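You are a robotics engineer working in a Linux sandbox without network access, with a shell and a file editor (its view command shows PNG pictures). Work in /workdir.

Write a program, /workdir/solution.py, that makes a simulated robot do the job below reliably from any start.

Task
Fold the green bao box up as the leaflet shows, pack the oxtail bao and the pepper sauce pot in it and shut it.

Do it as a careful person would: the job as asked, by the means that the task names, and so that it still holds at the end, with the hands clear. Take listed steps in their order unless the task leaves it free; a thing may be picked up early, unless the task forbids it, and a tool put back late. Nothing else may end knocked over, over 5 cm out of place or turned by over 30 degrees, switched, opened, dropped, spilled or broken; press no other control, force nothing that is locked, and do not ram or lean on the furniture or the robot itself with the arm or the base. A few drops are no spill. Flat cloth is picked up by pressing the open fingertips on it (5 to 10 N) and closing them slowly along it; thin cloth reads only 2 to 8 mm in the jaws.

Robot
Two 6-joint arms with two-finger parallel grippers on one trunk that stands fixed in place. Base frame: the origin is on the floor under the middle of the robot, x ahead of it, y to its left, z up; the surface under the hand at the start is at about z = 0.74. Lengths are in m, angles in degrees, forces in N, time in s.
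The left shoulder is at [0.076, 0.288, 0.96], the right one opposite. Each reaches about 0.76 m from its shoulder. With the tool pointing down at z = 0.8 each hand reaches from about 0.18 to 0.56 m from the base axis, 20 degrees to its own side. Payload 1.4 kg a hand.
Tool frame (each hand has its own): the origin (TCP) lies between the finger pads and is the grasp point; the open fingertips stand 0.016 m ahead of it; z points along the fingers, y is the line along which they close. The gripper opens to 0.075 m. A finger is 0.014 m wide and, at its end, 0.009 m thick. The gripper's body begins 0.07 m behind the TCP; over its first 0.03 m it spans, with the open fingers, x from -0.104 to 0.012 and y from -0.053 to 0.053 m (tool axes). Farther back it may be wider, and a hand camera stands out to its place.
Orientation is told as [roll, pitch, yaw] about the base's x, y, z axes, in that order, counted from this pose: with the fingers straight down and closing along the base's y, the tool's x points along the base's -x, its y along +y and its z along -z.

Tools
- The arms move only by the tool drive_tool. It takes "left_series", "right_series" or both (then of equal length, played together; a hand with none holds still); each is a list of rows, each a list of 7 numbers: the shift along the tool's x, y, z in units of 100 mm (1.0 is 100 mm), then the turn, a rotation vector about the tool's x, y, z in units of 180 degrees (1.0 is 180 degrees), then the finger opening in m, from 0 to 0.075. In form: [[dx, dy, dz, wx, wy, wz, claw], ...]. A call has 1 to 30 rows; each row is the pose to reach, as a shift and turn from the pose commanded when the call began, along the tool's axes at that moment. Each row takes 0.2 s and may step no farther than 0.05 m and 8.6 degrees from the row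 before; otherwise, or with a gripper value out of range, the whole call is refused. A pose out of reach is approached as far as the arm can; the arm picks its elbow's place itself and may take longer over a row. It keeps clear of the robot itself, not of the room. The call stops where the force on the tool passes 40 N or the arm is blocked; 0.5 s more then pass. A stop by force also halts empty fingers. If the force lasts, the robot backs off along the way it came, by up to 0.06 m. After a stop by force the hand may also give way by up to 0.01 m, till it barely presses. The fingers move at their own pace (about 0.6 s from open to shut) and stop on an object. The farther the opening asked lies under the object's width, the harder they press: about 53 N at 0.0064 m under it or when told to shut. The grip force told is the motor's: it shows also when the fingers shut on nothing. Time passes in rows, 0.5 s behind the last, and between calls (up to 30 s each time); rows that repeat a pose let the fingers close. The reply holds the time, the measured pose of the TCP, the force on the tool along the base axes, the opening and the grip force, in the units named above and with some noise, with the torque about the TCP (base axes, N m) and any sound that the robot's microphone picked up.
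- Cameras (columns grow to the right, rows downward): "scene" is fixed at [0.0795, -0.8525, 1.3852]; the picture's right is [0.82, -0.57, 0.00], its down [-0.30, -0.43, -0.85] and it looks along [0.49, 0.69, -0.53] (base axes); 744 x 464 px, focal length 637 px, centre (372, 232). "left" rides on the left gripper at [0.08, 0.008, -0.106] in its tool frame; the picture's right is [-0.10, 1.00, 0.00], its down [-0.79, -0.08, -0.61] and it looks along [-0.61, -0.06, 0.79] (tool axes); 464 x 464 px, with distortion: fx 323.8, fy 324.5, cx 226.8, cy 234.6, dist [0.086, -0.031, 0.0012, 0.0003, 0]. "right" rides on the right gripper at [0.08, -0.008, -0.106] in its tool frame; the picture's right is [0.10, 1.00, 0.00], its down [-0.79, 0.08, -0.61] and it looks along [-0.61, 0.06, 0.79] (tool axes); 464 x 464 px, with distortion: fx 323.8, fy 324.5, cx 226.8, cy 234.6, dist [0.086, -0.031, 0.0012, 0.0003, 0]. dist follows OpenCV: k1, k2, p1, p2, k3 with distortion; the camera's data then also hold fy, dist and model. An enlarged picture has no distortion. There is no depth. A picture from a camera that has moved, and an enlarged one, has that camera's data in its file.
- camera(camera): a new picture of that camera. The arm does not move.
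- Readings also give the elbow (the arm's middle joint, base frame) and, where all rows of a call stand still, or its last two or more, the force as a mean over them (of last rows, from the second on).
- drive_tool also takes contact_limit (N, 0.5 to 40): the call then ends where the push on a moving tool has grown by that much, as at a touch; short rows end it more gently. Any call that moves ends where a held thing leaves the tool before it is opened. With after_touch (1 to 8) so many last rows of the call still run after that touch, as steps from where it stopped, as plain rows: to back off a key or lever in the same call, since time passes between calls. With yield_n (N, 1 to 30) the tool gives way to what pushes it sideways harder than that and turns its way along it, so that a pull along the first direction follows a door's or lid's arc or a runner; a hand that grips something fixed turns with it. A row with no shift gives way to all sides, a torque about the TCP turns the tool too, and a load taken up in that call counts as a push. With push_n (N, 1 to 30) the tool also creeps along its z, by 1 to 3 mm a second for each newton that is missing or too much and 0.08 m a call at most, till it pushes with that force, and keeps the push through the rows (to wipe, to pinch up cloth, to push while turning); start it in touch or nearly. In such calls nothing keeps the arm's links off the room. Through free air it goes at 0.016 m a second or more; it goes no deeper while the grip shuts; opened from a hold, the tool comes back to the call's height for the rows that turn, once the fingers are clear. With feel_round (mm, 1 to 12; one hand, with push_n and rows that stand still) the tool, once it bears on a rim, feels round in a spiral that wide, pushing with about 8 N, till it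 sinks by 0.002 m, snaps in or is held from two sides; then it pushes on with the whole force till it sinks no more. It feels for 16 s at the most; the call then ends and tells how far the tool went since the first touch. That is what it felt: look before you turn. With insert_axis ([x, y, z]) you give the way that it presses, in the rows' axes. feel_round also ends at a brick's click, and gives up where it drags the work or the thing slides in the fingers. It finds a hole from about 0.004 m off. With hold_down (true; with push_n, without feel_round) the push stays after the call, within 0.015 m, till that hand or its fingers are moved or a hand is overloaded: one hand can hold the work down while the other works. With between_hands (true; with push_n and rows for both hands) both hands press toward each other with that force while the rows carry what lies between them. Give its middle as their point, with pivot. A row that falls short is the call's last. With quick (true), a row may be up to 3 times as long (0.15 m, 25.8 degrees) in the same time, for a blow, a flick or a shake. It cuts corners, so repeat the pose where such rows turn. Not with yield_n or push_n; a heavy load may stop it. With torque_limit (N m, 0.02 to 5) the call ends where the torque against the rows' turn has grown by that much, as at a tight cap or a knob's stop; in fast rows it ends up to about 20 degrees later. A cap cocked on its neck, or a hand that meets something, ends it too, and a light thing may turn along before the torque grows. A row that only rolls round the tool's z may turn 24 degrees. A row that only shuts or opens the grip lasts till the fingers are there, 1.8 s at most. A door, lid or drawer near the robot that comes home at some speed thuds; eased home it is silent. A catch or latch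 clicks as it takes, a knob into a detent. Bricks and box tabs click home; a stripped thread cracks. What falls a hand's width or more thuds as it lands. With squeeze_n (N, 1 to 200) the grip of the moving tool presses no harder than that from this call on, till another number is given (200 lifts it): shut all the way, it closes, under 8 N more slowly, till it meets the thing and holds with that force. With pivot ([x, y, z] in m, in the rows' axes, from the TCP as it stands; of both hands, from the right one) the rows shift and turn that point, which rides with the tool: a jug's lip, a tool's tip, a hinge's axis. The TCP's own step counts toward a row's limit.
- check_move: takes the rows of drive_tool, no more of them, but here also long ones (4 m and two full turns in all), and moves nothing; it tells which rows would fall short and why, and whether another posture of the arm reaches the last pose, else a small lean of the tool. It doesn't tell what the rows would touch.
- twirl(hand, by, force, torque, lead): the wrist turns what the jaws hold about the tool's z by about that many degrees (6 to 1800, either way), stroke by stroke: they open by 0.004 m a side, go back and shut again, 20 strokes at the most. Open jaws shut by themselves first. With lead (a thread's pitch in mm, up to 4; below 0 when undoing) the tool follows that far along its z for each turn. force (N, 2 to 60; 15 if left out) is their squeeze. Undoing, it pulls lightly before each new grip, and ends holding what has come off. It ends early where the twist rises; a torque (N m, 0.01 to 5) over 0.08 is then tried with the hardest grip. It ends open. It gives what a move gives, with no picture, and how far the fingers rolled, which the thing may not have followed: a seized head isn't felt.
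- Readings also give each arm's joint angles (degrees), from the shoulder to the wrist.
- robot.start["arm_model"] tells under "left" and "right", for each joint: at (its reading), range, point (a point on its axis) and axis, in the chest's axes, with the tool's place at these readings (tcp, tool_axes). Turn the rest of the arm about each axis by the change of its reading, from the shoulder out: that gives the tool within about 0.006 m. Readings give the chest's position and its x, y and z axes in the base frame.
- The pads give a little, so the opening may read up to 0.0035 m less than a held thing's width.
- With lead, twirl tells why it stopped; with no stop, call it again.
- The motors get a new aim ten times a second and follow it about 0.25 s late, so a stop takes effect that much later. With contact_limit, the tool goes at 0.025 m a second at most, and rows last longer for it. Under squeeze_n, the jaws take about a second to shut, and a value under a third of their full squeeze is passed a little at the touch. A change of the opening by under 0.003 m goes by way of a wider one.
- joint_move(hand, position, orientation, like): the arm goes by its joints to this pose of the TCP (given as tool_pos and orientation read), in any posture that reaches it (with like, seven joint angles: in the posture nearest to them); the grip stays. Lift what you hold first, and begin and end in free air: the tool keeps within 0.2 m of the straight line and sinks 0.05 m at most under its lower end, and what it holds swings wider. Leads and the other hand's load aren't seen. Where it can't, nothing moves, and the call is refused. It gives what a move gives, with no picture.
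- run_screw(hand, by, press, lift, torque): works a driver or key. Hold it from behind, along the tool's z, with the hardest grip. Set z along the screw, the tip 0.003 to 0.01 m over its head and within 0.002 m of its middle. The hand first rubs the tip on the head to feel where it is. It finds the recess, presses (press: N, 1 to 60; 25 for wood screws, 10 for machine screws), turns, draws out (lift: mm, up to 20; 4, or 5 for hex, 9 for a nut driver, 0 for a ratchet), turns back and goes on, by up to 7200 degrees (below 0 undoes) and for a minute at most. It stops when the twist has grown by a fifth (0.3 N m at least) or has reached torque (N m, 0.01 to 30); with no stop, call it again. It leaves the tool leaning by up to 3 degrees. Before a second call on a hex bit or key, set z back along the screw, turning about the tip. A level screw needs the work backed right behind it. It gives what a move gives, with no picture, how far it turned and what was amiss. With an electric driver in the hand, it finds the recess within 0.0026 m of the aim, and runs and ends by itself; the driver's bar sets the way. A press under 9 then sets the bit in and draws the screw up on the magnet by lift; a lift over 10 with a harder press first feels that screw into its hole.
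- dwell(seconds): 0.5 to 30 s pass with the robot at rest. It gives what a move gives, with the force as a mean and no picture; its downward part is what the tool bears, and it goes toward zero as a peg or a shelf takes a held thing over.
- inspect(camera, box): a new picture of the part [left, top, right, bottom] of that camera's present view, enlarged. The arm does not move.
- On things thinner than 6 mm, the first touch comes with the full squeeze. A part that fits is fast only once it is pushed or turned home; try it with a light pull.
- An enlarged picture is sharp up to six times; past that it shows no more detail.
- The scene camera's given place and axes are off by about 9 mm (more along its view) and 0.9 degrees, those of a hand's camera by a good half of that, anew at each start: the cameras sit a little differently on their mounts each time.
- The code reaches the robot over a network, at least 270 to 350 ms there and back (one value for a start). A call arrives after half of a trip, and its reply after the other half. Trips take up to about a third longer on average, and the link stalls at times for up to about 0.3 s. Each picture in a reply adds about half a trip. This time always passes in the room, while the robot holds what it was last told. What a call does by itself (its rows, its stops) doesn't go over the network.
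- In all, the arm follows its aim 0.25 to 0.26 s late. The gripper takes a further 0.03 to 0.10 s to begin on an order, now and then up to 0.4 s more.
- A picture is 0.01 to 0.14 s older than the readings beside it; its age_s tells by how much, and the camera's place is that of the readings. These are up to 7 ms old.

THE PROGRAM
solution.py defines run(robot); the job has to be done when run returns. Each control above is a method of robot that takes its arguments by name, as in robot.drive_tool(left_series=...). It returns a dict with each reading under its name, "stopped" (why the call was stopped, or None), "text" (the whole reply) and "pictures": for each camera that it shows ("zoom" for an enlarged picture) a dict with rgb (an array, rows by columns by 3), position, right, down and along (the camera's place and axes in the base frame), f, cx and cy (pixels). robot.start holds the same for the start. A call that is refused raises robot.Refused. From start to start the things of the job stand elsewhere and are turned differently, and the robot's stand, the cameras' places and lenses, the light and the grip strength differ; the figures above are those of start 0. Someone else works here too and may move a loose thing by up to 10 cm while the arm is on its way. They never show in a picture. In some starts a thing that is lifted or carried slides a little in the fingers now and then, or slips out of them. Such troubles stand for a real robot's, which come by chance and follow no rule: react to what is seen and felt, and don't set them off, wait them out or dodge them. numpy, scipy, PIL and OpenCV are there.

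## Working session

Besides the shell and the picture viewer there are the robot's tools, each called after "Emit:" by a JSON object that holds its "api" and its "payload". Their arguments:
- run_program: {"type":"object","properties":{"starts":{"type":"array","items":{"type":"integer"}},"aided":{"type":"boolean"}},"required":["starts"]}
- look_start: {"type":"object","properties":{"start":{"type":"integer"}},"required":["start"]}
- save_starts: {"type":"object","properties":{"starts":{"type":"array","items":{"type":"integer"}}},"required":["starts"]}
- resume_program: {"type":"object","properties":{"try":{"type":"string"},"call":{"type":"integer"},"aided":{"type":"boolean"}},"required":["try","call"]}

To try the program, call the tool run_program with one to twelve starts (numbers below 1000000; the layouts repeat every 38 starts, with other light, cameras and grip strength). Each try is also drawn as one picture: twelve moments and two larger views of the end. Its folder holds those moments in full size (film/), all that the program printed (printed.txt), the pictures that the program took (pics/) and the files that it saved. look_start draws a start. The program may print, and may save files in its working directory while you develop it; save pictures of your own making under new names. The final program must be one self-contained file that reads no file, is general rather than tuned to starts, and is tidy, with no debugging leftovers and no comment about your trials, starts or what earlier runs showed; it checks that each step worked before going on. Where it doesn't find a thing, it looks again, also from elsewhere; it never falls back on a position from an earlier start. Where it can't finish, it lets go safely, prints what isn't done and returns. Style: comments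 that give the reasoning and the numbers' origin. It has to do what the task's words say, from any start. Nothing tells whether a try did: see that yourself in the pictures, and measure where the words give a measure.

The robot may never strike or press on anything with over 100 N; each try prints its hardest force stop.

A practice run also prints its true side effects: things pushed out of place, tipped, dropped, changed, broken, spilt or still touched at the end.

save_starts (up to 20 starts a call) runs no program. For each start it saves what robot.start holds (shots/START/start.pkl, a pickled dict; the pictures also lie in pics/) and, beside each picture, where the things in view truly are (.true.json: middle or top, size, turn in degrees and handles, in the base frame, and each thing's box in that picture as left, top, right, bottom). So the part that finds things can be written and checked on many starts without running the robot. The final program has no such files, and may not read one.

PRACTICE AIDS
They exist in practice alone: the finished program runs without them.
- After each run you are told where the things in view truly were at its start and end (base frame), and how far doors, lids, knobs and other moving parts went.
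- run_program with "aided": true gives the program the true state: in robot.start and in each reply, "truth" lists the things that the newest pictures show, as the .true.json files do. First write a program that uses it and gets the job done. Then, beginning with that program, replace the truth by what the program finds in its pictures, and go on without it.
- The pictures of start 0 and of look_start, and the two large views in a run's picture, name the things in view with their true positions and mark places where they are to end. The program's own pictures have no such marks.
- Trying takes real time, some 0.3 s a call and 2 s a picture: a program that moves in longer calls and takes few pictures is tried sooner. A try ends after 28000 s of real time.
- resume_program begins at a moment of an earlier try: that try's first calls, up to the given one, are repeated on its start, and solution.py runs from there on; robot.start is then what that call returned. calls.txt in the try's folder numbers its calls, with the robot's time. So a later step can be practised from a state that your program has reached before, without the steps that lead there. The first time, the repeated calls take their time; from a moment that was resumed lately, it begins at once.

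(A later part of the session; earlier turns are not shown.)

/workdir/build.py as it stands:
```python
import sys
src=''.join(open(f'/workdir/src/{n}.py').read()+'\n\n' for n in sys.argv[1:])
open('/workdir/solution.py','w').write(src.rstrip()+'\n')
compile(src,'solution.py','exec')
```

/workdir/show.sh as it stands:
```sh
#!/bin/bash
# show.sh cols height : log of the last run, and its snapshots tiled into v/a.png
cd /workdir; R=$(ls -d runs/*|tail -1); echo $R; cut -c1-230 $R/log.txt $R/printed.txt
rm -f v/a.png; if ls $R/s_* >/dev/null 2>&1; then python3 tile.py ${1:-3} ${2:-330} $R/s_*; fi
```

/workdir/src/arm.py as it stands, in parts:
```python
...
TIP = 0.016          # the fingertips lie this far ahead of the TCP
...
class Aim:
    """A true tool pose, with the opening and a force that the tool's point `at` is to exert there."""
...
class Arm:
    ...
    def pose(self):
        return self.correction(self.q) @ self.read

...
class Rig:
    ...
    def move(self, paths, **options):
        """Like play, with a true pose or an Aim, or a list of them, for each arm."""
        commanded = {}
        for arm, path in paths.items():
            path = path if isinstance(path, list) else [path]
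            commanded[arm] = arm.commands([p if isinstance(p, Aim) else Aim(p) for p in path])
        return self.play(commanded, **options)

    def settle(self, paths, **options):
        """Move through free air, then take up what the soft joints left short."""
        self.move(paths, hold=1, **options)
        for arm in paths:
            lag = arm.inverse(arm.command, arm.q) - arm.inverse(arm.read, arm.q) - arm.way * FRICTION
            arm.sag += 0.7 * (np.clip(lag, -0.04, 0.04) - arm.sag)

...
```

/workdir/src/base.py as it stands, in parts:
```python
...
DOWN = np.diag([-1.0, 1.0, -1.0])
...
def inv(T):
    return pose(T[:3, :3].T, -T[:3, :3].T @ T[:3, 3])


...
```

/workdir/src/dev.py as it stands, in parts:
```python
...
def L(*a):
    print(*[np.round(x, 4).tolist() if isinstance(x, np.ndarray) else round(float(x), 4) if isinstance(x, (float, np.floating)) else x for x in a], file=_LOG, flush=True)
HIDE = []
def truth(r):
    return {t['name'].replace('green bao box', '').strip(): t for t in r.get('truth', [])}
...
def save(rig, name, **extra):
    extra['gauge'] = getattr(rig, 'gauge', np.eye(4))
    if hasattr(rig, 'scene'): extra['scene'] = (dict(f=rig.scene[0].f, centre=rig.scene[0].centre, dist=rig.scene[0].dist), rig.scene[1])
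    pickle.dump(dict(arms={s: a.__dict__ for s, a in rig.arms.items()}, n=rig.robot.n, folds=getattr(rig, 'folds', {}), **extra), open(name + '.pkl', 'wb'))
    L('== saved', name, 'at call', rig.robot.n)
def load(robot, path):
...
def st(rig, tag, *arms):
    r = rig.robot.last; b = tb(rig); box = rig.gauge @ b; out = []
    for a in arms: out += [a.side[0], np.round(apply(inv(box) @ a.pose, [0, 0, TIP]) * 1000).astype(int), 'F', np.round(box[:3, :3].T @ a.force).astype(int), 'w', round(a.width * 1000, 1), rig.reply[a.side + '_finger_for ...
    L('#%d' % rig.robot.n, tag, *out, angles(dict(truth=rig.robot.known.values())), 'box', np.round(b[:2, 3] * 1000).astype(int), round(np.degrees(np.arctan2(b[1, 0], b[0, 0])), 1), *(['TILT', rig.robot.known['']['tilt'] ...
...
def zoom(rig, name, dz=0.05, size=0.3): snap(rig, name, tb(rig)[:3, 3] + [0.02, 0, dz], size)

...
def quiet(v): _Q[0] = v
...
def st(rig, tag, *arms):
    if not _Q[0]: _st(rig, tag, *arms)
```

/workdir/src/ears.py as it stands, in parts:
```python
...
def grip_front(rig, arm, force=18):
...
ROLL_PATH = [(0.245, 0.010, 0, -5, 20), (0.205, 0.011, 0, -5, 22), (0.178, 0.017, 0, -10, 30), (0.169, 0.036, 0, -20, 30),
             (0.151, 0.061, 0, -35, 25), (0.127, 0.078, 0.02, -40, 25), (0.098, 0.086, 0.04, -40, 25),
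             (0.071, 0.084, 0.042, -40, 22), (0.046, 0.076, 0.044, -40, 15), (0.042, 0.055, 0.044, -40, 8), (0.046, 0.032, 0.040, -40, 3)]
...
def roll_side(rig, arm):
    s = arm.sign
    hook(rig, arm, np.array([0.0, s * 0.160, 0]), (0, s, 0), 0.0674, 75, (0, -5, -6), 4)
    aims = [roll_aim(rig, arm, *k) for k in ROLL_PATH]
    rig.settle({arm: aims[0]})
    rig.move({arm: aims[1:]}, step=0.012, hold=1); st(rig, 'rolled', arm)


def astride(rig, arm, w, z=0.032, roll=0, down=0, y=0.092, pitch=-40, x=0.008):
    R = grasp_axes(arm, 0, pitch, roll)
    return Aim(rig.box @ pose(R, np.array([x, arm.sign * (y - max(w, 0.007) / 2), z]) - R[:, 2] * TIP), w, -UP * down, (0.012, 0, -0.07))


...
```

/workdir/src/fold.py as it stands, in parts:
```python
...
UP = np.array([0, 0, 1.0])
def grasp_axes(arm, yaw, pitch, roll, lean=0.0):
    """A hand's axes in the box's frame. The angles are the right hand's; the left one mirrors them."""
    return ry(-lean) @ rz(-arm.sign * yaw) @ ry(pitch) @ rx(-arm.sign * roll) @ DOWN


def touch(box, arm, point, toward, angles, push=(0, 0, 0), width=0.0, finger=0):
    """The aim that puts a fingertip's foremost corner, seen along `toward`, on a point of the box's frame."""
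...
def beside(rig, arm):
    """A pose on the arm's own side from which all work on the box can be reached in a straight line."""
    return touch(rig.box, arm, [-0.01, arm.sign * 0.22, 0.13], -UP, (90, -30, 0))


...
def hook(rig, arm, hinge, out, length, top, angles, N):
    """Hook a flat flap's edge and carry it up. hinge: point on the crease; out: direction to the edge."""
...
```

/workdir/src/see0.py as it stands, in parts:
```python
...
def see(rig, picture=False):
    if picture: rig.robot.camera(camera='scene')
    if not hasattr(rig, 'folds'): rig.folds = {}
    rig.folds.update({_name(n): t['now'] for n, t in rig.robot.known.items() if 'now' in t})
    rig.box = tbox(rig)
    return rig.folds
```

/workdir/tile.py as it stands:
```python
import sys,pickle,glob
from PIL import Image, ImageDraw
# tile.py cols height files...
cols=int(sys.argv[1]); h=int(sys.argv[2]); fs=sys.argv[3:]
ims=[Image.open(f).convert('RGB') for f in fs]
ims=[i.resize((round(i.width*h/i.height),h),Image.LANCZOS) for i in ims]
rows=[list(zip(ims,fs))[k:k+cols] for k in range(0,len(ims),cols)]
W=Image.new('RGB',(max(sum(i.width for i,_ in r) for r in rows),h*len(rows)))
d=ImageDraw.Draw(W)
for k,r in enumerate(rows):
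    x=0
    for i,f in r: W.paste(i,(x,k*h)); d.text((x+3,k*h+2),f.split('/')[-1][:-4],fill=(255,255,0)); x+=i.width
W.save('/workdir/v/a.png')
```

View /workdir/v/leaf.png

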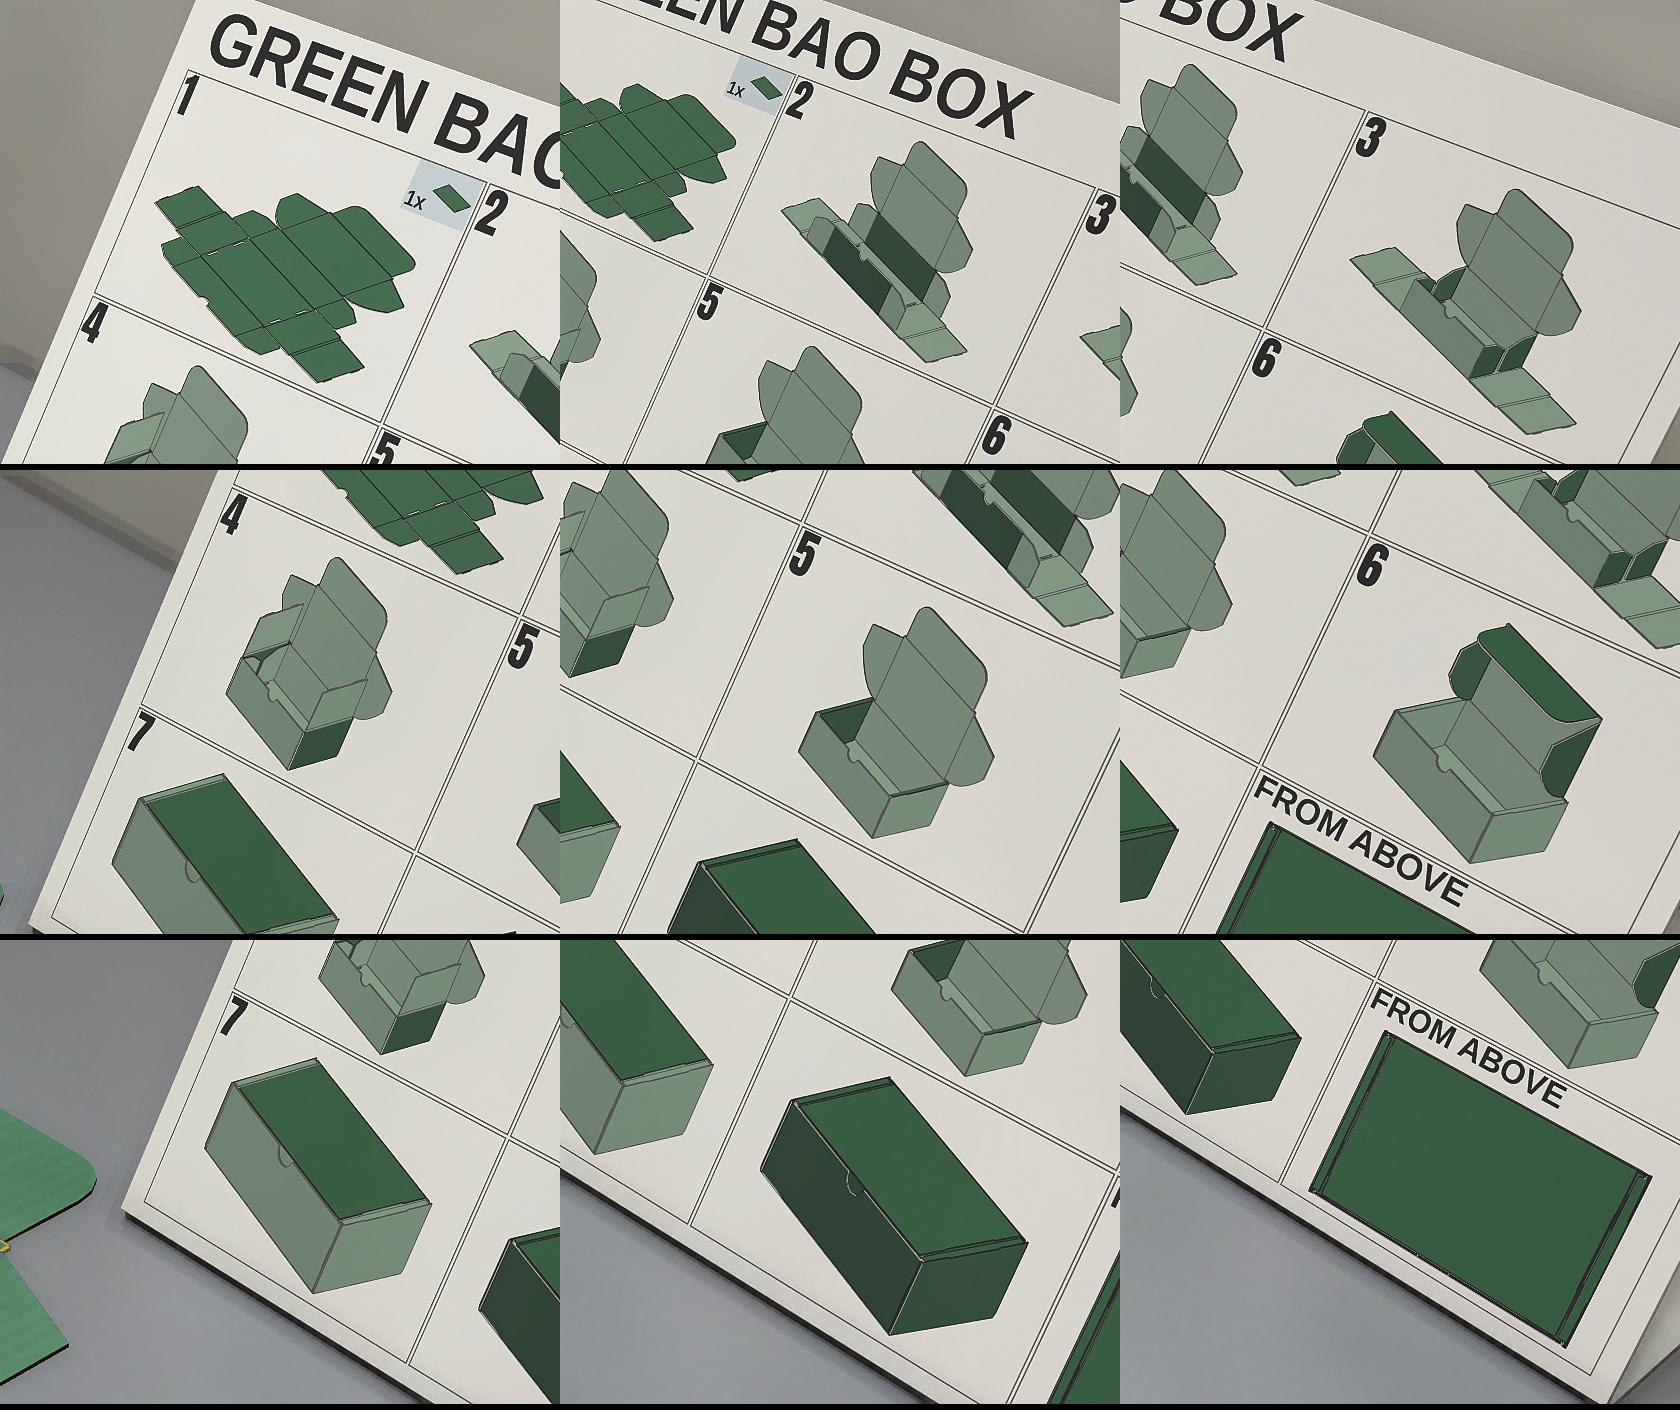

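View /workdir/v/rect0.png

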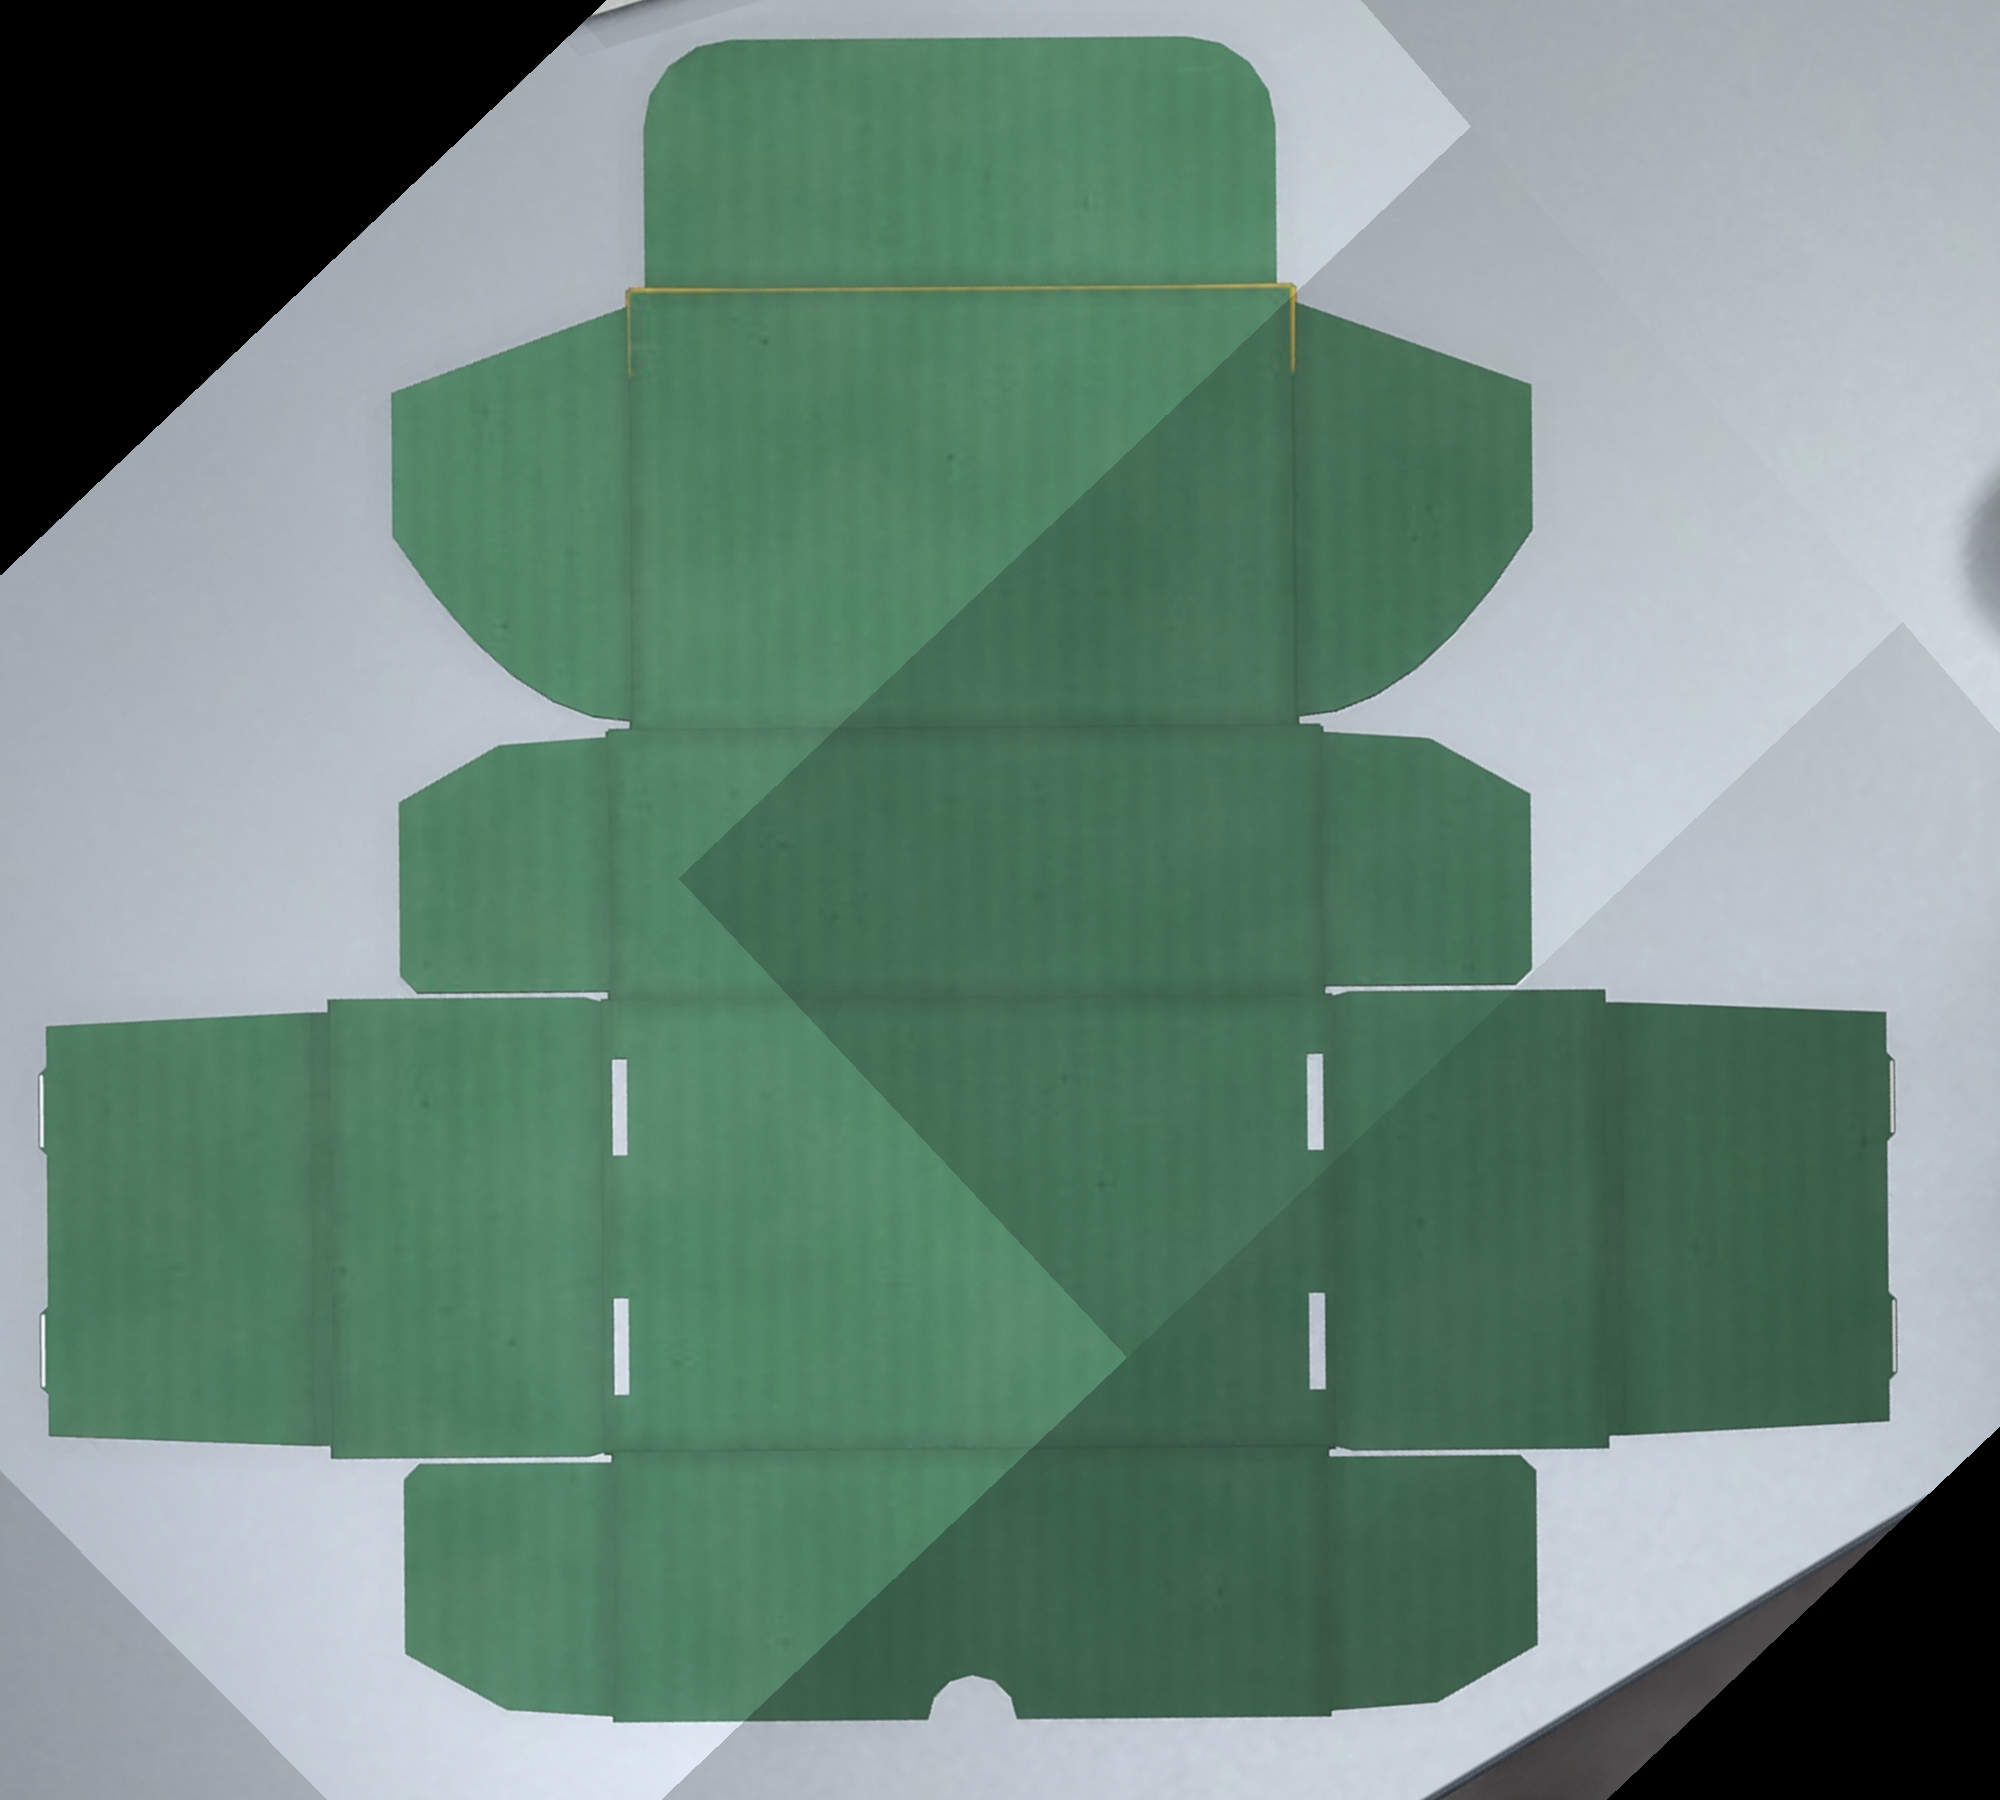

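```bash
cd /workdir; for r in 051 052 053; do echo == $r; cut -c1-200 runs/${r}_start0/log.txt | tail -32 | grep -v "held thing"; done; grep -h "lwt\|rwt" runs/0[12]*/log.txt | cut -c1-200 | head -30
```

```text
== 051
way [-2.0, 2.0] [-5.0, 1.0]
#195 up bw=76 fw=84 llw=-4 box [366, -10] 0.9
== saved walls at call 196
#200 gripped l [-65, 55, 40] F [0, 0, 18] w 1.5 52.7 bw=74 fw=84 llw=-4 box [369, -11] 0.6
#210 behind r [-81, -122, 37] F [1, -1, 0] w 0.0 40.9 bw=66 fw=84 llw=-3 rbe=73 box [375, -6] 3.7
#211 ear 110 r [-49, -80, 33] F [-1, -1, 1] w 50.2 0.1 bw=66 fw=84 llw=-3 rbe=73 rfe=111 box [375, -6] 3.4
#212 ear 163 r [-58, -63, 27] F [1, -1, 0] w 12.0 1.0 bw=66 fw=84 llw=-3 rbe=73 rfe=167 box [375, -5] 3.7
#213 eased r [-61, -149, 72] F [0, 0, -1] w 54.1 0.0 bw=66 fw=84 llw=-3 rbe=73 rfe=89 box [375, -6] 3.5
#219 gripped r [-63, -57, 38] F [-2, -2, 18] w 1.7 53.4 bw=66 fw=84 llw=-3 rbe=73 rfe=89 box [373, -8] 1.1
#229 behind l [-83, 122, 34] F [1, 1, -1] w 0.0 41.2 bw=59 fw=84 lbe=83 llw=-3 rbe=73 rfe=89 box [374, -9] 1.0
#230 ear 110 l [-51, 79, 32] F [-1, 2, 1] w 50.5 0.1 bw=59 fw=84 lbe=83 lfe=113 llw=-3 rbe=73 rfe=89 box [374, -9] 1.0
#231 ear 163 l [-59, 62, 27] F [0, 2, 1] w 12.4 0.5 bw=60 fw=84 lbe=83 lfe=165 llw=-3 rbe=73 rfe=89 box [376, -10] -0.2
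#232 eased l [-66, 148, 71] F [0, 0, -3] w 54.2 0.1 bw=60 fw=84 lbe=83 lfe=89 llw=-3 rbe=73 rfe=89 box [376, -10] 0.0
#235 nudged l [56, 87, 103] F [3, 0, 0] w 0.0 41.3 bw=92 fw=87 lbe=83 lfe=89 llw=6 rbe=73 rfe=89 box [376, -10] -0.4 TILT 3
#236 off l [-11, 214, 133] F [3, 1, 0] w 0.0 40.9 bw=85 fw=84 lbe=83 lfe=89 llw=3 rbe=73 rfe=89 box [376, -10] -0.3
== saved ears at call 236
#240 caught l [3, 232, 15] F [0, 4, -1] w 0.0 40.7 bw=85 fw=84 lbe=83 lfe=89 liw=4 llw=3 low=3 lwt=4 rbe=73 rfe=89 box [377, -10] -0.2
#241 carried l [0, 195, 64] F [2, 5, 1] w 0.0 40.8 bw=82 fw=85 lbe=83 lfe=89 liw=41 llw=4 lwt=24 rbe=73 rfe=89 box [378, -11] -1.0 TILT 1
#242 let go l [1, 236, 66] F [1, 0, 1] w 0.0 40.8 bw=79 fw=84 lbe=83 lfe=89 liw=16 llw=3 lwt=7 rbe=73 rfe=89 box [377, -11] -0.6
#244 roll 0 l [6, 216, 7] F [1, 4, 0] w 0.0 41.0 bw=79 fw=84 lbe=83 lfe=89 liw=22 llw=3 lwt=11 rbe=73 rfe=89 box [377, -11] -0.6
#245 roll 1 l [9, 201, 19] F [1, 8, 7] w 0.0 40.6 bw=79 fw=84 lbe=83 lfe=89 liw=38 llw=3 lwt=11 rbe=73 rfe=89 box [377, -11] -0.6
#246 roll 2 l [12, 179, 34] F [3, 1, -1] w 0.0 40.8 bw=79 fw=84 lbe=83 lfe=89 liw=47 llw=3 low=6 lwt=22 rbe=73 rfe=89 box [377, -11] -0.6
#247 roll 3 l [11, 163, 59] F [3, 1, 0] w 0.0 40.4 bw=79 fw=84 lbe=83 lfe=89 liw=42 llw=3 low=25 lwt=21 rbe=73 rfe=89 box [377, -11] -0.6 TILT 1
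#248 roll 4 l [15, 148, 74] F [1, 1, 0] w 19.8 0.1 bw=78 fw=84 lbe=83 lfe=89 liw=45 llw=3 low=45 lwt=22 rbe=73 rfe=89 box [377, -11] -0.6
#249 roll 5 l [18, 124, 81] F [-3, 3, 1] w 39.8 0.0 bw=78 fw=84 lbe=84 lfe=89 liw=43 llw=3 low=69 lwt=21 rbe=73 rfe=89 box [377, -11] -0.6
#250 roll 6 l [18, 95, 81] F [-1, 1, 1] w 42.1 0.2 bw=78 fw=84 lbe=89 lfe=89 liw=41 llw=3 low=89 lwt=20 rbe=73 rfe=89 box [377, -11] -0.4
#252 roll 7 l [17, 73, 76] F [-1, 2, 0] w 43.9 0.0 bw=78 fw=84 lbe=95 lfe=100 liw=52 llw=3 low=91 lwt=31 rbe=73 rfe=89 box [377, -11] -0.4
#253 roll 8 l [17, 68, 61] F [-1, 3, 0] w 44.0 0.4 bw=78 fw=84 lbe=94 lfe=98 liw=70 llw=3 low=91 lwt=39 rbe=73 rfe=89 box [377, -11] -0.4
#254 roll 9 l [15, 71, 39] F [0, 0, 0] w 40.1 0.3 bw=78 fw=84 lbe=92 lfe=90 liw=100 llw=3 low=90 lwt=36 rbe=73 rfe=89 box [377, -11] -0.4
#256 squeezed l [15, 87, 37] F [1, 1, 1] w 6.1 19.8 bw=78 fw=84 lbe=90 lfe=90 liw=126 llw=3 low=90 lwt=52 rbe=73 rfe=89 box [377, -10] 0.0
#257 off l [9, 86, 125] F [0, 1, -1] w 24.9 0.0 bw=78 fw=84 lbe=83 lfe=89 liw=69 llw=3 low=50 lwt=24 rbe=73 rfe=89 box [377, -10] 0.2
#258 end bw=78 fw=84 lbe=83 lfe=89 liw=69 llw=3 low=50 lwt=24 rbe=73 rfe=89 box [377, -10] 0.2
== 052
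resume left off by [0.0004, 0.3455]
resume right off by [0.0014, 0.4178]
#237 begin r [-63, -58, 38] F [0, -1, 18] w 1.3 53.1 bw=85 fw=84 lfe=89 llw=3 rbe=72 rfe=88 box [378, -9] 0.0
#246 9mm l [15, 86, 35] F [1, 0, 0] w 10.4 12.8 bw=78 fw=84 lbe=90 lfe=90 liw=125 low=90 lwt=47 box [378, -9] 0.0
#247 7mm l [15, 85, 36] F [4, -2, -1] w 13.3 7.5 bw=78 fw=83 lbe=90 lfe=90 liw=119 low=90 lwt=49 box [378, -9] 0.2
#248 12N l [14, 87, 35] F [1, -1, 0] w 7.8 8.5 bw=79 fw=83 lbe=90 lfe=90 liw=123 low=90 lwt=53 box [378, -9] 0.0
#249 down15 l [10, 89, 30] F [-1, 0, 16] w 6.4 13.5 bw=80 fw=83 lbe=90 lfe=90 liw=121 low=90 lwt=58 box [378, -9] 0.0
   #250 drive_tool None {'left hand out of reach, approached as far as the arm can': "row 3 (row 3: the arm would meet the robot's body; short by 0.003 m and 1.0 degrees)"}
FAILURE a pose was out of reach
== 053
resume left off by [0.0004, 0.3455]
resume right off by [0.0014, 0.4178]
#237 begin r [-63, -58, 38] F [0, -1, 18] w 1.3 53.1 bw=85 fw=84 lfe=89 llw=3 rbe=72 rfe=88 box [378, -9] 0.0
#246 14mm l [20, 86, 31] F [-6, 2, 8] w 15.3 11.9 bw=78 fw=83 lbe=90 lfe=90 liw=123 low=90 box [381, -11] -1.4
#247 low l [25, 86, 25] F [-6, 2, 9] w 12.5 7.9 bw=78 fw=83 lbe=91 lfe=90 liw=122 low=90 box [382, -11] -1.4
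#249 down5 l [28, 87, 16] F [-2, 2, 7] w 12.4 5.1 bw=79 fw=83 lbe=90 lfe=90 liw=121 low=90 box [382, -11] -1.2
#251 down12 l [26, 86, 9] F [-1, 1, 9] w 12.1 5.6 bw=80 fw=83 lbe=90 lfe=90 liw=119 low=90 box [382, -10] -0.6
#253 down18 l [25, 88, 6] F [0, -1, 12] w 11.7 1.4 bw=81 fw=83 lbe=90 lfe=90 liw=116 low=90 box [383, -11] -0.7
#254 down25 l [22, 89, 4] F [1, -1, 17] w 11.7 1.5 bw=82 fw=83 lbe=90 lfe=90 liw=112 low=90 box [383, -11] -0.7
#255 8mm l [23, 91, 4] F [1, -1, 17] w 7.7 1.3 bw=82 fw=83 lbe=90 lfe=90 liw=110 low=90 box [383, -11] -1.0
#256 5mm l [24, 91, 5] F [-1, 0, 19] w 6.4 7.9 bw=82 fw=83 lbe=90 lfe=90 liw=108 low=90 box [382, -11] -1.0
#258 ease l [28, 89, 11] F [1, 0, -3] w 6.4 7.7 bw=83 fw=83 lbe=90 lfe=90 liw=109 low=90 lwt=71 box [380, -7] -0.4 TILT 1
#259 open l [29, 80, 17] F [0, 1, -1] w 30.1 0.1 bw=82 fw=83 lbe=89 lfe=89 liw=105 low=89 lwt=58 box [380, -8] -0.1 TILT 1
#111 left l [5, 179, 77] F [-1, -1, -1] w 74.7 0.0 lwt=1 box [326, -20] 5.7
#90 lifted r [-1, -230, 22] F [-4, -3, 1] w 0.1 36.0 riw=9 row=2 rwt=9 box [353, -25] 2.9
#91 under r [0, -231, 6] F [0, -9, 1] w 0.1 35.7 riw=5 rwt=4 box [353, -25] 2.9
#90 lifted r [-1, -231, 25] F [1, -3, 0] w 0.0 37.2 riw=9 row=2 rwt=9 box [353, -25] 2.8
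#91 lifted r [-1, -212, 50] F [0, -3, 0] w 0.0 37.1 riw=29 rwt=20 box [353, -25] 2.8
#92 under r [0, -222, 36] F [3, -7, 4] w 0.0 37.2 riw=23 rwt=12 box [353, -25] 2.8
#93 under r [0, -231, 6] F [-1, -10, 2] w 0.0 37.4 riw=7 rwt=2 box [353, -24] 2.8
#95 away r [-1, -260, 75] F [3, 0, 0] w 0.0 37.9 riw=7 rwt=4 box [353, -24] 2.8
#97 down r [88, -155, -2] F [0, 0, 3] w 0.0 37.0 riw=7 rwt=4 box [353, -24] 2.8
#98 caught r [87, -145, -2] F [-3, -5, 3] w 0.0 36.8 riw=7 rwt=4 box [353, -24] 2.8
#99 lifted r [87, -145, 9] F [0, -2, 0] w 0.0 37.2 rbe=11 riw=7 rwt=4 box [353, -24] 2.8
#100 lifted r [87, -138, 27] F [0, -2, 1] w 0.0 37.2 rbe=33 riw=7 rwt=4 box [353, -24] 2.8
#101 under r [88, -142, 15] F [4, -3, 0] w 0.0 37.3 rbe=20 riw=7 rwt=4 box [353, -24] 2.8
#102 under r [87, -142, 5] F [-6, -5, 4] w 0.0 37.9 rbe=13 riw=7 rwt=4 box [353, -24] 2.9
#104 carried r [186, -144, 29] F [-1, -3, 0] w 0.1 40.6 liw=1 low=2 lwt=1 rlw=8 box [335, -9] 3.5 TILT 4
```

```bash
cd /workdir; cat > src/g2.py <<'E'
@guarded
def run(robot):
    rig, d = load(robot, '051_start0/ears'); Lh, Rh = rig.left, rig.right
    see(rig, True); st(rig, 'begin', Rh); HIDE.extend(['right', 'wing']); L(list(truth(rig.robot.last)))
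    P = d['up'][0]['target']; Q = pose(None, (0.03, 0, 0)) @ P
    rig.move({Rh: [Aim(P, 0.0, -UP * 1), Aim(Q, 0.0, (2, 0, -1)), Aim(Q, 0.0, -UP * 18, (0, 0, 0))]}, step=0.01, hold=1); see(rig); st(rig, 'moved', Rh)
    quiet(True); roll_side(rig, Lh); quiet(False); see(rig); st(rig, 'rolled', Lh); save(rig, 'rolled')
    g = lambda w, z, down=0, x=0.036: astride(rig, Lh, w, z, down=down, pitch=-42, x=x)
    def do(tag, path, **k):
        rig.move({Lh: path}, step=0.01, **dict(dict(hold=3), **k)); see(rig); st(rig, tag, Lh)
    do('30mm', [g(0.03, 0.032, 0, 0.02)])
    do('14mm', [g(0.014, 0.032, 0, 0.02)])
    do('low', [g(0.014, 0.02, 0, 0.042)])
    for N in (8, 16, 24, 30, 35):
        do('down%d' % N, [g(0.012, 0.010, N, 0.042)])
    do('8mm', [g(0.008, 0.010, 35, 0.042)])
    do('5mm', [g(0.005, 0.010, 35, 0.042)])
    do('2mm', [g(0.002, 0.010, 35, 0.042)])
    do('ease', [g(0.004, 0.014, 3)])
    do('open', [g(0.03, 0.022)]); zoom(rig, 'end')
E
python3 build.py base model vision0 arm calib dev see0 fold move walls ears g2
```

```text
(no output)
```

Emit:
{"api": "resume_program", "payload": {"try": "051_start0", "call": 236, "aided": true}}

```text
start 0: the program ran to its end; ended at 606 s after 26 calls; force stops 0; side effects: bao box front is still touched; bao box left inner is still touched; picture: runs/055_start0/film.png
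truly, at the start (base frame, m): green bao box middle [0.37, -0.074, 0.741], turned -84.0 degrees; oxtail bao middle [0.436, 0.278, 0.761], turned 51.0 degrees; green bao box inside top [0.374, -0.074, 0.742], turned -84.0 degrees; pepper sauce pot middle [0.504, -0.331, 0.756], turned -177.0 degrees; green bao box left wall top middle [0.354, 0.085, 0.741], turned to 0.0 degrees (shut 90.0, open 0.0); green bao box left outer wall middle [0.358, 0.049, 0.741], turned to -0.0 degrees (shut 90.0, open 0.0); green bao box left inner wall middle [0.351, 0.12, 0.741], turned to 0.0 degrees (shut 90.0, open 0.0); green bao box left front ear middle [0.272, 0.029, 0.741], turned to -0.0 degrees (shut 90.0, open 0.0); green bao box left back ear middle [0.446, 0.047, 0.741], turned to 0.0 degrees (shut 90.0, open 0.0); green bao box right wall top middle [0.387, -0.234, 0.741], turned to 0.0 degrees (shut 90.0, open 0.0); green bao box right inner wall middle [0.39, -0.269, 0.741], turned to 0.0 degrees (shut 90.0, open 0.0); green bao box right outer wall middle [0.383, -0.198, 0.741], turned to -0.0 degrees (shut 90.0, open 0.0); green bao box right front ear middle [0.294, -0.196, 0.741], turned to -0.0 degrees (shut 90.0, open 0.0); green bao box front wall middle [0.282, -0.083, 0.741], turned to 0.0 degrees (shut 90.0, open 0.0); green bao box right back ear middle [0.469, -0.178, 0.741], turned to 0.0 degrees (shut 90.0, open 0.0); green bao box back wall middle [0.46, -0.065, 0.741], turned to -0.0 degrees (shut 90.0, open 0.0)
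truly, at the end (base frame, m): green bao box middle [0.432, -0.023, 0.741], turned -93.0 degrees; oxtail bao middle [0.418, 0.5, 0.761], turned 50.0 degrees; green bao box inside top [0.436, -0.023, 0.742], turned -93.0 degrees; pepper sauce pot middle [0.362, -0.425, 0.756], turned -177.0 degrees; green bao box left back ear middle [0.473, 0.064, 0.776], turned to 89.4 degrees (shut 90.0, open 0.0); green bao box left outer wall middle [0.437, 0.068, 0.775], turned to 89.6 degrees (shut 90.0, open 0.0); green bao box left inner wall middle [0.436, 0.053, 0.781], turned to 113.5 degrees (shut 90.0, open 0.0); green bao box right front ear middle [0.391, -0.11, 0.777], turned to 87.8 degrees (shut 90.0, open 0.0); green bao box left front ear middle [0.401, 0.068, 0.776], turned to 89.4 degrees (shut 90.0, open 0.0); green bao box front wall middle [0.371, -0.02, 0.774], turned to 81.2 degrees (shut 90.0, open 0.0); green bao box back wall middle [0.493, -0.026, 0.775], turned to 82.1 degrees (shut 90.0, open 0.0); green bao box right outer wall middle [0.425, -0.147, 0.742], turned to 0.0 degrees (shut 90.0, open 0.0); green bao box right back ear middle [0.464, -0.121, 0.777], turned to 72.1 degrees (shut 90.0, open 0.0); green bao box left lid wing middle [0.51, 0.081, 0.863], turned to 0.6 degrees (shut 90.0, open 0.0); green bao box right wall top middle [0.423, -0.183, 0.742], turned to 0.1 degrees (shut 90.0, open 0.0); green bao box lid middle [0.504, -0.027, 0.862], turned to -0.1 degrees (shut 90.0, open 0.0)
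truly, parts that move: green bao box left wall top turns from 90 (shut) to 0 (open) degrees: 0 at the start, 0 to 0 on the way, 0 at the end; green bao box left outer wall turns from 90 (shut) to 0 (open) degrees: -0 at the start, -0 to 90.6 on the way, 89.6 at the end; green bao box left inner wall turns from 90 (shut) to 0 (open) degrees: 0 at the start, 0 to 124.4 on the way, 113.5 at the end; green bao box left front ear turns from 90 (shut) to 0 (open) degrees: -0 at the start, -0 to 92.1 on the way, 89.4 at the end; green bao box left back ear turns from 90 (shut) to 0 (open) degrees: 0 at the start, 0 to 91.6 on the way, 89.4 at the end; green bao box right wall top turns from 90 (shut) to 0 (open) degrees: 0 at the start, 0 to 0.1 on the way, 0.1 at the end; green bao box right inner wall turns from 90 (shut) to 0 (open) degrees: 0 at the start, 0 to 0.2 on the way, 0.1 at the end; green bao box right outer wall turns from 90 (shut) to 0 (open) degrees: -0 at the start, -0 to 0.2 on the way, 0 at the end
```

```bash
cd /workdir; ./show.sh 1 600
```

```text
runs/055_start0
resume left off by [0.0004, 0.3455]
resume right off by [0.0014, 0.4178]
#237 begin r [-63, -58, 38] F [0, -1, 18] w 1.3 53.1 bw=85 fw=84 lfe=89 llw=3 rbe=72 rfe=88 box [378, -9] 0.0
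['', 'oxtail bao', 'inside', 'pepper sauce pot', 'right front ear', 'front wall', 'right outer wall', 'right back ear', 'right wall top', 'back wall', 'left lid wing', 'left inner wall', 'right lid wing', 'right inner wall', 'left
#238 moved r [-65, -57, 38] F [0, -2, 15] w 1.3 52.9 bw=83 fw=82 lfe=89 box [411, -9] 1.1
#246 rolled l [15, 71, 38] F [0, 1, 1] w 39.6 0.7 bw=76 fw=82 lbe=90 lfe=90 liw=108 low=90 box [412, -9] 0.8
== saved rolled at call 246
   #247 drive_tool stopped in row 5 (left hand): the held thing left the tool; the commanded pose is now the measured one {'stopped in row 5 (left hand)': 'the held thing left the tool; the commanded pose is now the measured one'}
#248 30mm l [19, 76, 39] F [-2, 2, 4] w 29.5 7.2 bw=76 fw=82 lbe=92 lfe=92 liw=117 low=91 box [414, -10] 0.6
#249 14mm l [20, 85, 40] F [-2, 2, 6] w 15.3 14.7 bw=77 fw=82 lbe=90 lfe=90 liw=121 low=90 box [417, -13] 0.0
#250 low l [21, 86, 38] F [-9, 3, 11] w 15.2 8.7 bw=78 fw=80 lbe=90 lfe=90 liw=119 low=90 box [434, -23] -3.1 TILT 1
#251 down8 l [33, 87, 13] F [-4, 2, 11] w 12.6 6.6 bw=79 fw=81 lbe=90 lfe=90 liw=123 low=90 box [438, -27] -4.5 TILT 1
#252 down16 l [37, 87, 4] F [-9, 4, 19] w 12.9 5.6 bw=80 fw=81 lbe=90 lfe=90 liw=122 low=90 box [434, -24] -3.7
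#253 down24 l [36, 88, 3] F [-4, 1, 22] w 12.3 4.0 bw=81 fw=81 lbe=90 lfe=90 liw=120 low=90 box [434, -24] -3.7
#254 down30 l [33, 88, -1] F [-5, 2, 26] w 12.3 3.6 bw=81 fw=81 lbe=90 lfe=90 liw=120 low=90 box [434, -24] -3.7
#255 down35 l [30, 90, -5] F [-5, 2, 30] w 12.3 3.6 bw=81 fw=81 lbe=90 lfe=90 liw=120 low=90 box [434, -24] -3.7
   #256 drive_tool stopped in row 4 (left hand): the held thing left the tool; the commanded pose is now the measured one {'stopped in row 4 (left hand)': 'the held thing left the tool; the commanded pose is now the measured one'}
#257 8mm l [30, 92, -6] F [-3, 1, 30] w 8.0 0.8 bw=82 fw=82 lbe=90 lfe=90 liw=122 low=90 box [434, -25] -4.1
#258 5mm l [30, 93, -5] F [-4, 1, 31] w 6.1 7.9 bw=82 fw=82 lbe=90 lfe=90 liw=122 low=90 box [434, -25] -4.1
#259 2mm l [31, 93, -5] F [-4, 1, 30] w 5.8 30.4 bw=82 fw=82 lbe=90 lfe=90 liw=122 low=90 box [434, -25] -4.1
#260 ease l [39, 88, 7] F [1, 0, 0] w 6.0 16.1 bw=82 fw=82 lbe=90 lfe=90 liw=124 low=90 box [432, -23] -3.7
#261 open l [28, 77, 11] F [1, -1, -2] w 29.8 0.5 bw=82 fw=81 lbe=89 lfe=89 liw=114 low=90 box [432, -23] -3.1
```

View /workdir/v/a.png

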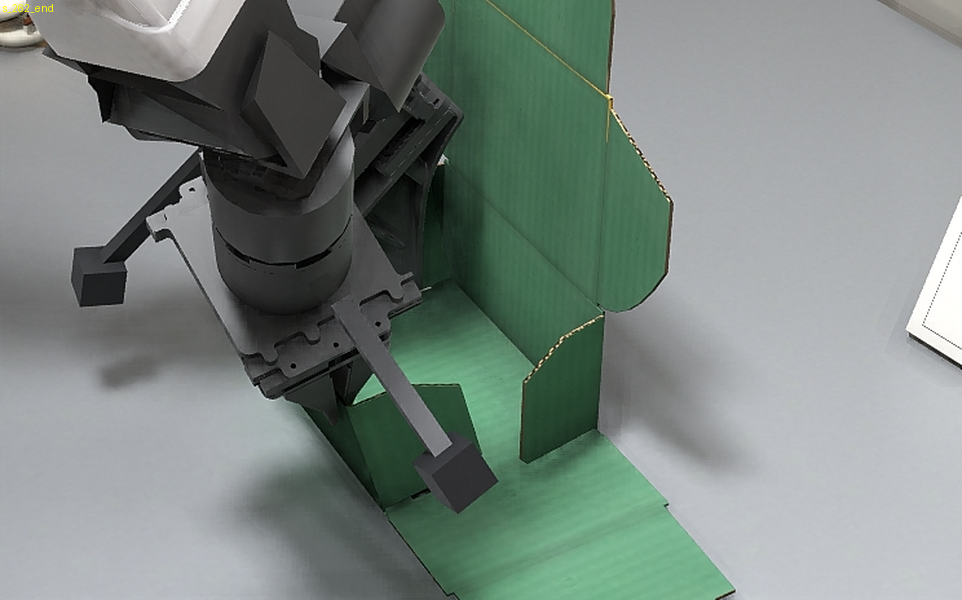

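```bash
cd /workdir; tail -16 runs/055_start0/calls.txt | cut -c1-300; ls runs/055_start0/pics | tail; ls runs/00[1-4]*/pics | head -40
```

```text
247 569.7 s drive_tool
248 571.3 s drive_tool
249 573.7 s drive_tool
250 576.5 s drive_tool
251 578.8 s drive_tool
252 581.6 s drive_tool
253 584.0 s drive_tool
254 586.1 s drive_tool
255 588.2 s drive_tool
256 590.3 s drive_tool
257 595.0 s drive_tool
258 597.2 s drive_tool
259 598.9 s drive_tool
260 603.6 s drive_tool
261 605.7 s drive_tool
262 606.0 s inspect
290_scene.json
290_scene.png
317_zoom.json
317_zoom.png
runs/002_start0/pics:
000_left.json
000_left.png
000_right.json
000_right.png
000_scene.json
000_scene.png
001_zoom.json
001_zoom.png
002_zoom.json
002_zoom.png
003_zoom.json
003_zoom.png
004_zoom.json
004_zoom.png
005_zoom.json
005_zoom.png
006_zoom.json
006_zoom.png
007_zoom.json
007_zoom.png
008_zoom.json
008_zoom.png
009_zoom.json
009_zoom.png
010_zoom.json
010_zoom.png
012_zoom.json
012_zoom.png
013_zoom.json
013_zoom.png
014_zoom.json
014_zoom.png

runs/004_start0/pics:
000_left.json
000_left.png
000_right.json
000_right.png
000_scene.json
```

```bash
cd /workdir
cat >> src/dev.py <<'E'
def tilt(rig, arm):
    R = inv(rig.box)[:3, :3] @ arm.pose[:3, :3] @ DOWN
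    return np.round(Rotation.from_matrix(R).as_euler('ZYX', degrees=True), 1)
E
cat > src/g2.py <<'E'
def aims_of(dicts): return [Aim(a['target'], a['grip'], a['push'], a['at']) for a in dicts]
def astride(rig, arm, w, z=0.032, down=0, y=0.092, pitch=-48, x=0.038):
    R = grasp_axes(arm, 0, pitch, 0)
    return Aim(rig.box @ pose(R, np.array([x, arm.sign * (y - max(w, 0.007) / 2), z]) - R[:, 2] * TIP), w, -UP * down, (0.0, 0, -0.078))
@guarded
def run(robot):
    rig, d = load(robot, '051_start0/ears'); Lh, Rh = rig.left, rig.right
    see(rig, True); st(rig, 'begin', Rh); HIDE.extend(['left', 'wing'])
    P = d['up'][0]['target']; Q = pose(None, (0.035, 0, 0)) @ P
    rig.move({Rh: [Aim(P, 0.0, -UP * 1), Aim(Q, 0.0, (2, 0, -1)), Aim(Q, 0.0)]}, step=0.01, hold=1); see(rig); st(rig, 'moved', Rh)
    rig.move({Rh: [Aim(Q, 0.035)] * 3 + [Aim(pose(None, -Q[:3, 2] * 0.09) @ Q), beside(rig, Rh)]})
    see(rig, True); quiet(True); grip_front(rig, Lh); see(rig, True); L(list(truth(rig.robot.last)))
    for k, key in enumerate(ROLL_PATH): pass
    s = -1; arm = Rh
    hook(rig, arm, np.array([0.0, s * 0.160, 0]), (0, s, 0), 0.0674, 75, (0, -5, -6), 4)
    def f(y, z, width, pitch, roll, x): return touch(rig.box, arm, [x, s * y, z], [0, -s, 0], (0, pitch, roll), width=width, finger=-s)
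    aims = [f(*k, x) for k, x in zip(ROLL_PATH[:-2] + [(0.042, 0.055, 0.044, -44, 8), (0.046, 0.028, 0.042, -48, 3), (0.05, 0.02, 0.040, -48, 0)], [.008] * 3 + [.012, .02, .03] + [.038] * 9)]
    rig.settle({arm: aims[0]}); quiet(False)
    rig.move({arm: aims[1:]}, step=0.012, hold=1); see(rig); st(rig, 'rolled', arm); save(rig, 'rolled'); zoom(rig, 'rolled', 0.05, 0.25)
    g = lambda *a, **k: astride(rig, arm, *a, **k)
    def do(tag, path, **k):
        rig.move({arm: path}, step=0.01, **dict(dict(hold=3), **k)); see(rig); st(rig, tag, arm); L('     ', tilt(rig, arm), rig.reply[arm.side + '_wrist_torque'])
    do('25mm', [g(0.025, 0.018)])
    do('14mm', [g(0.014, 0.018)]); zoom(rig, '14', 0.05, 0.25)
    for N in (10, 20, 27, 33):
        do('down%d' % N, [g(0.012, 0.011, N)])
    zoom(rig, 'down', 0.05, 0.25)
    do('8mm', [g(0.008, 0.011, 33)])
    do('2mm', [g(0.002, 0.011, 33)])
    do('ease', [g(0.004, 0.014, 3)])
    do('open', [g(0.03, 0.022)]); zoom(rig, 'end', 0.05, 0.25)
E
python3 build.py base model vision0 arm calib dev see0 fold move walls ears g2
```

```text
(no output)
```

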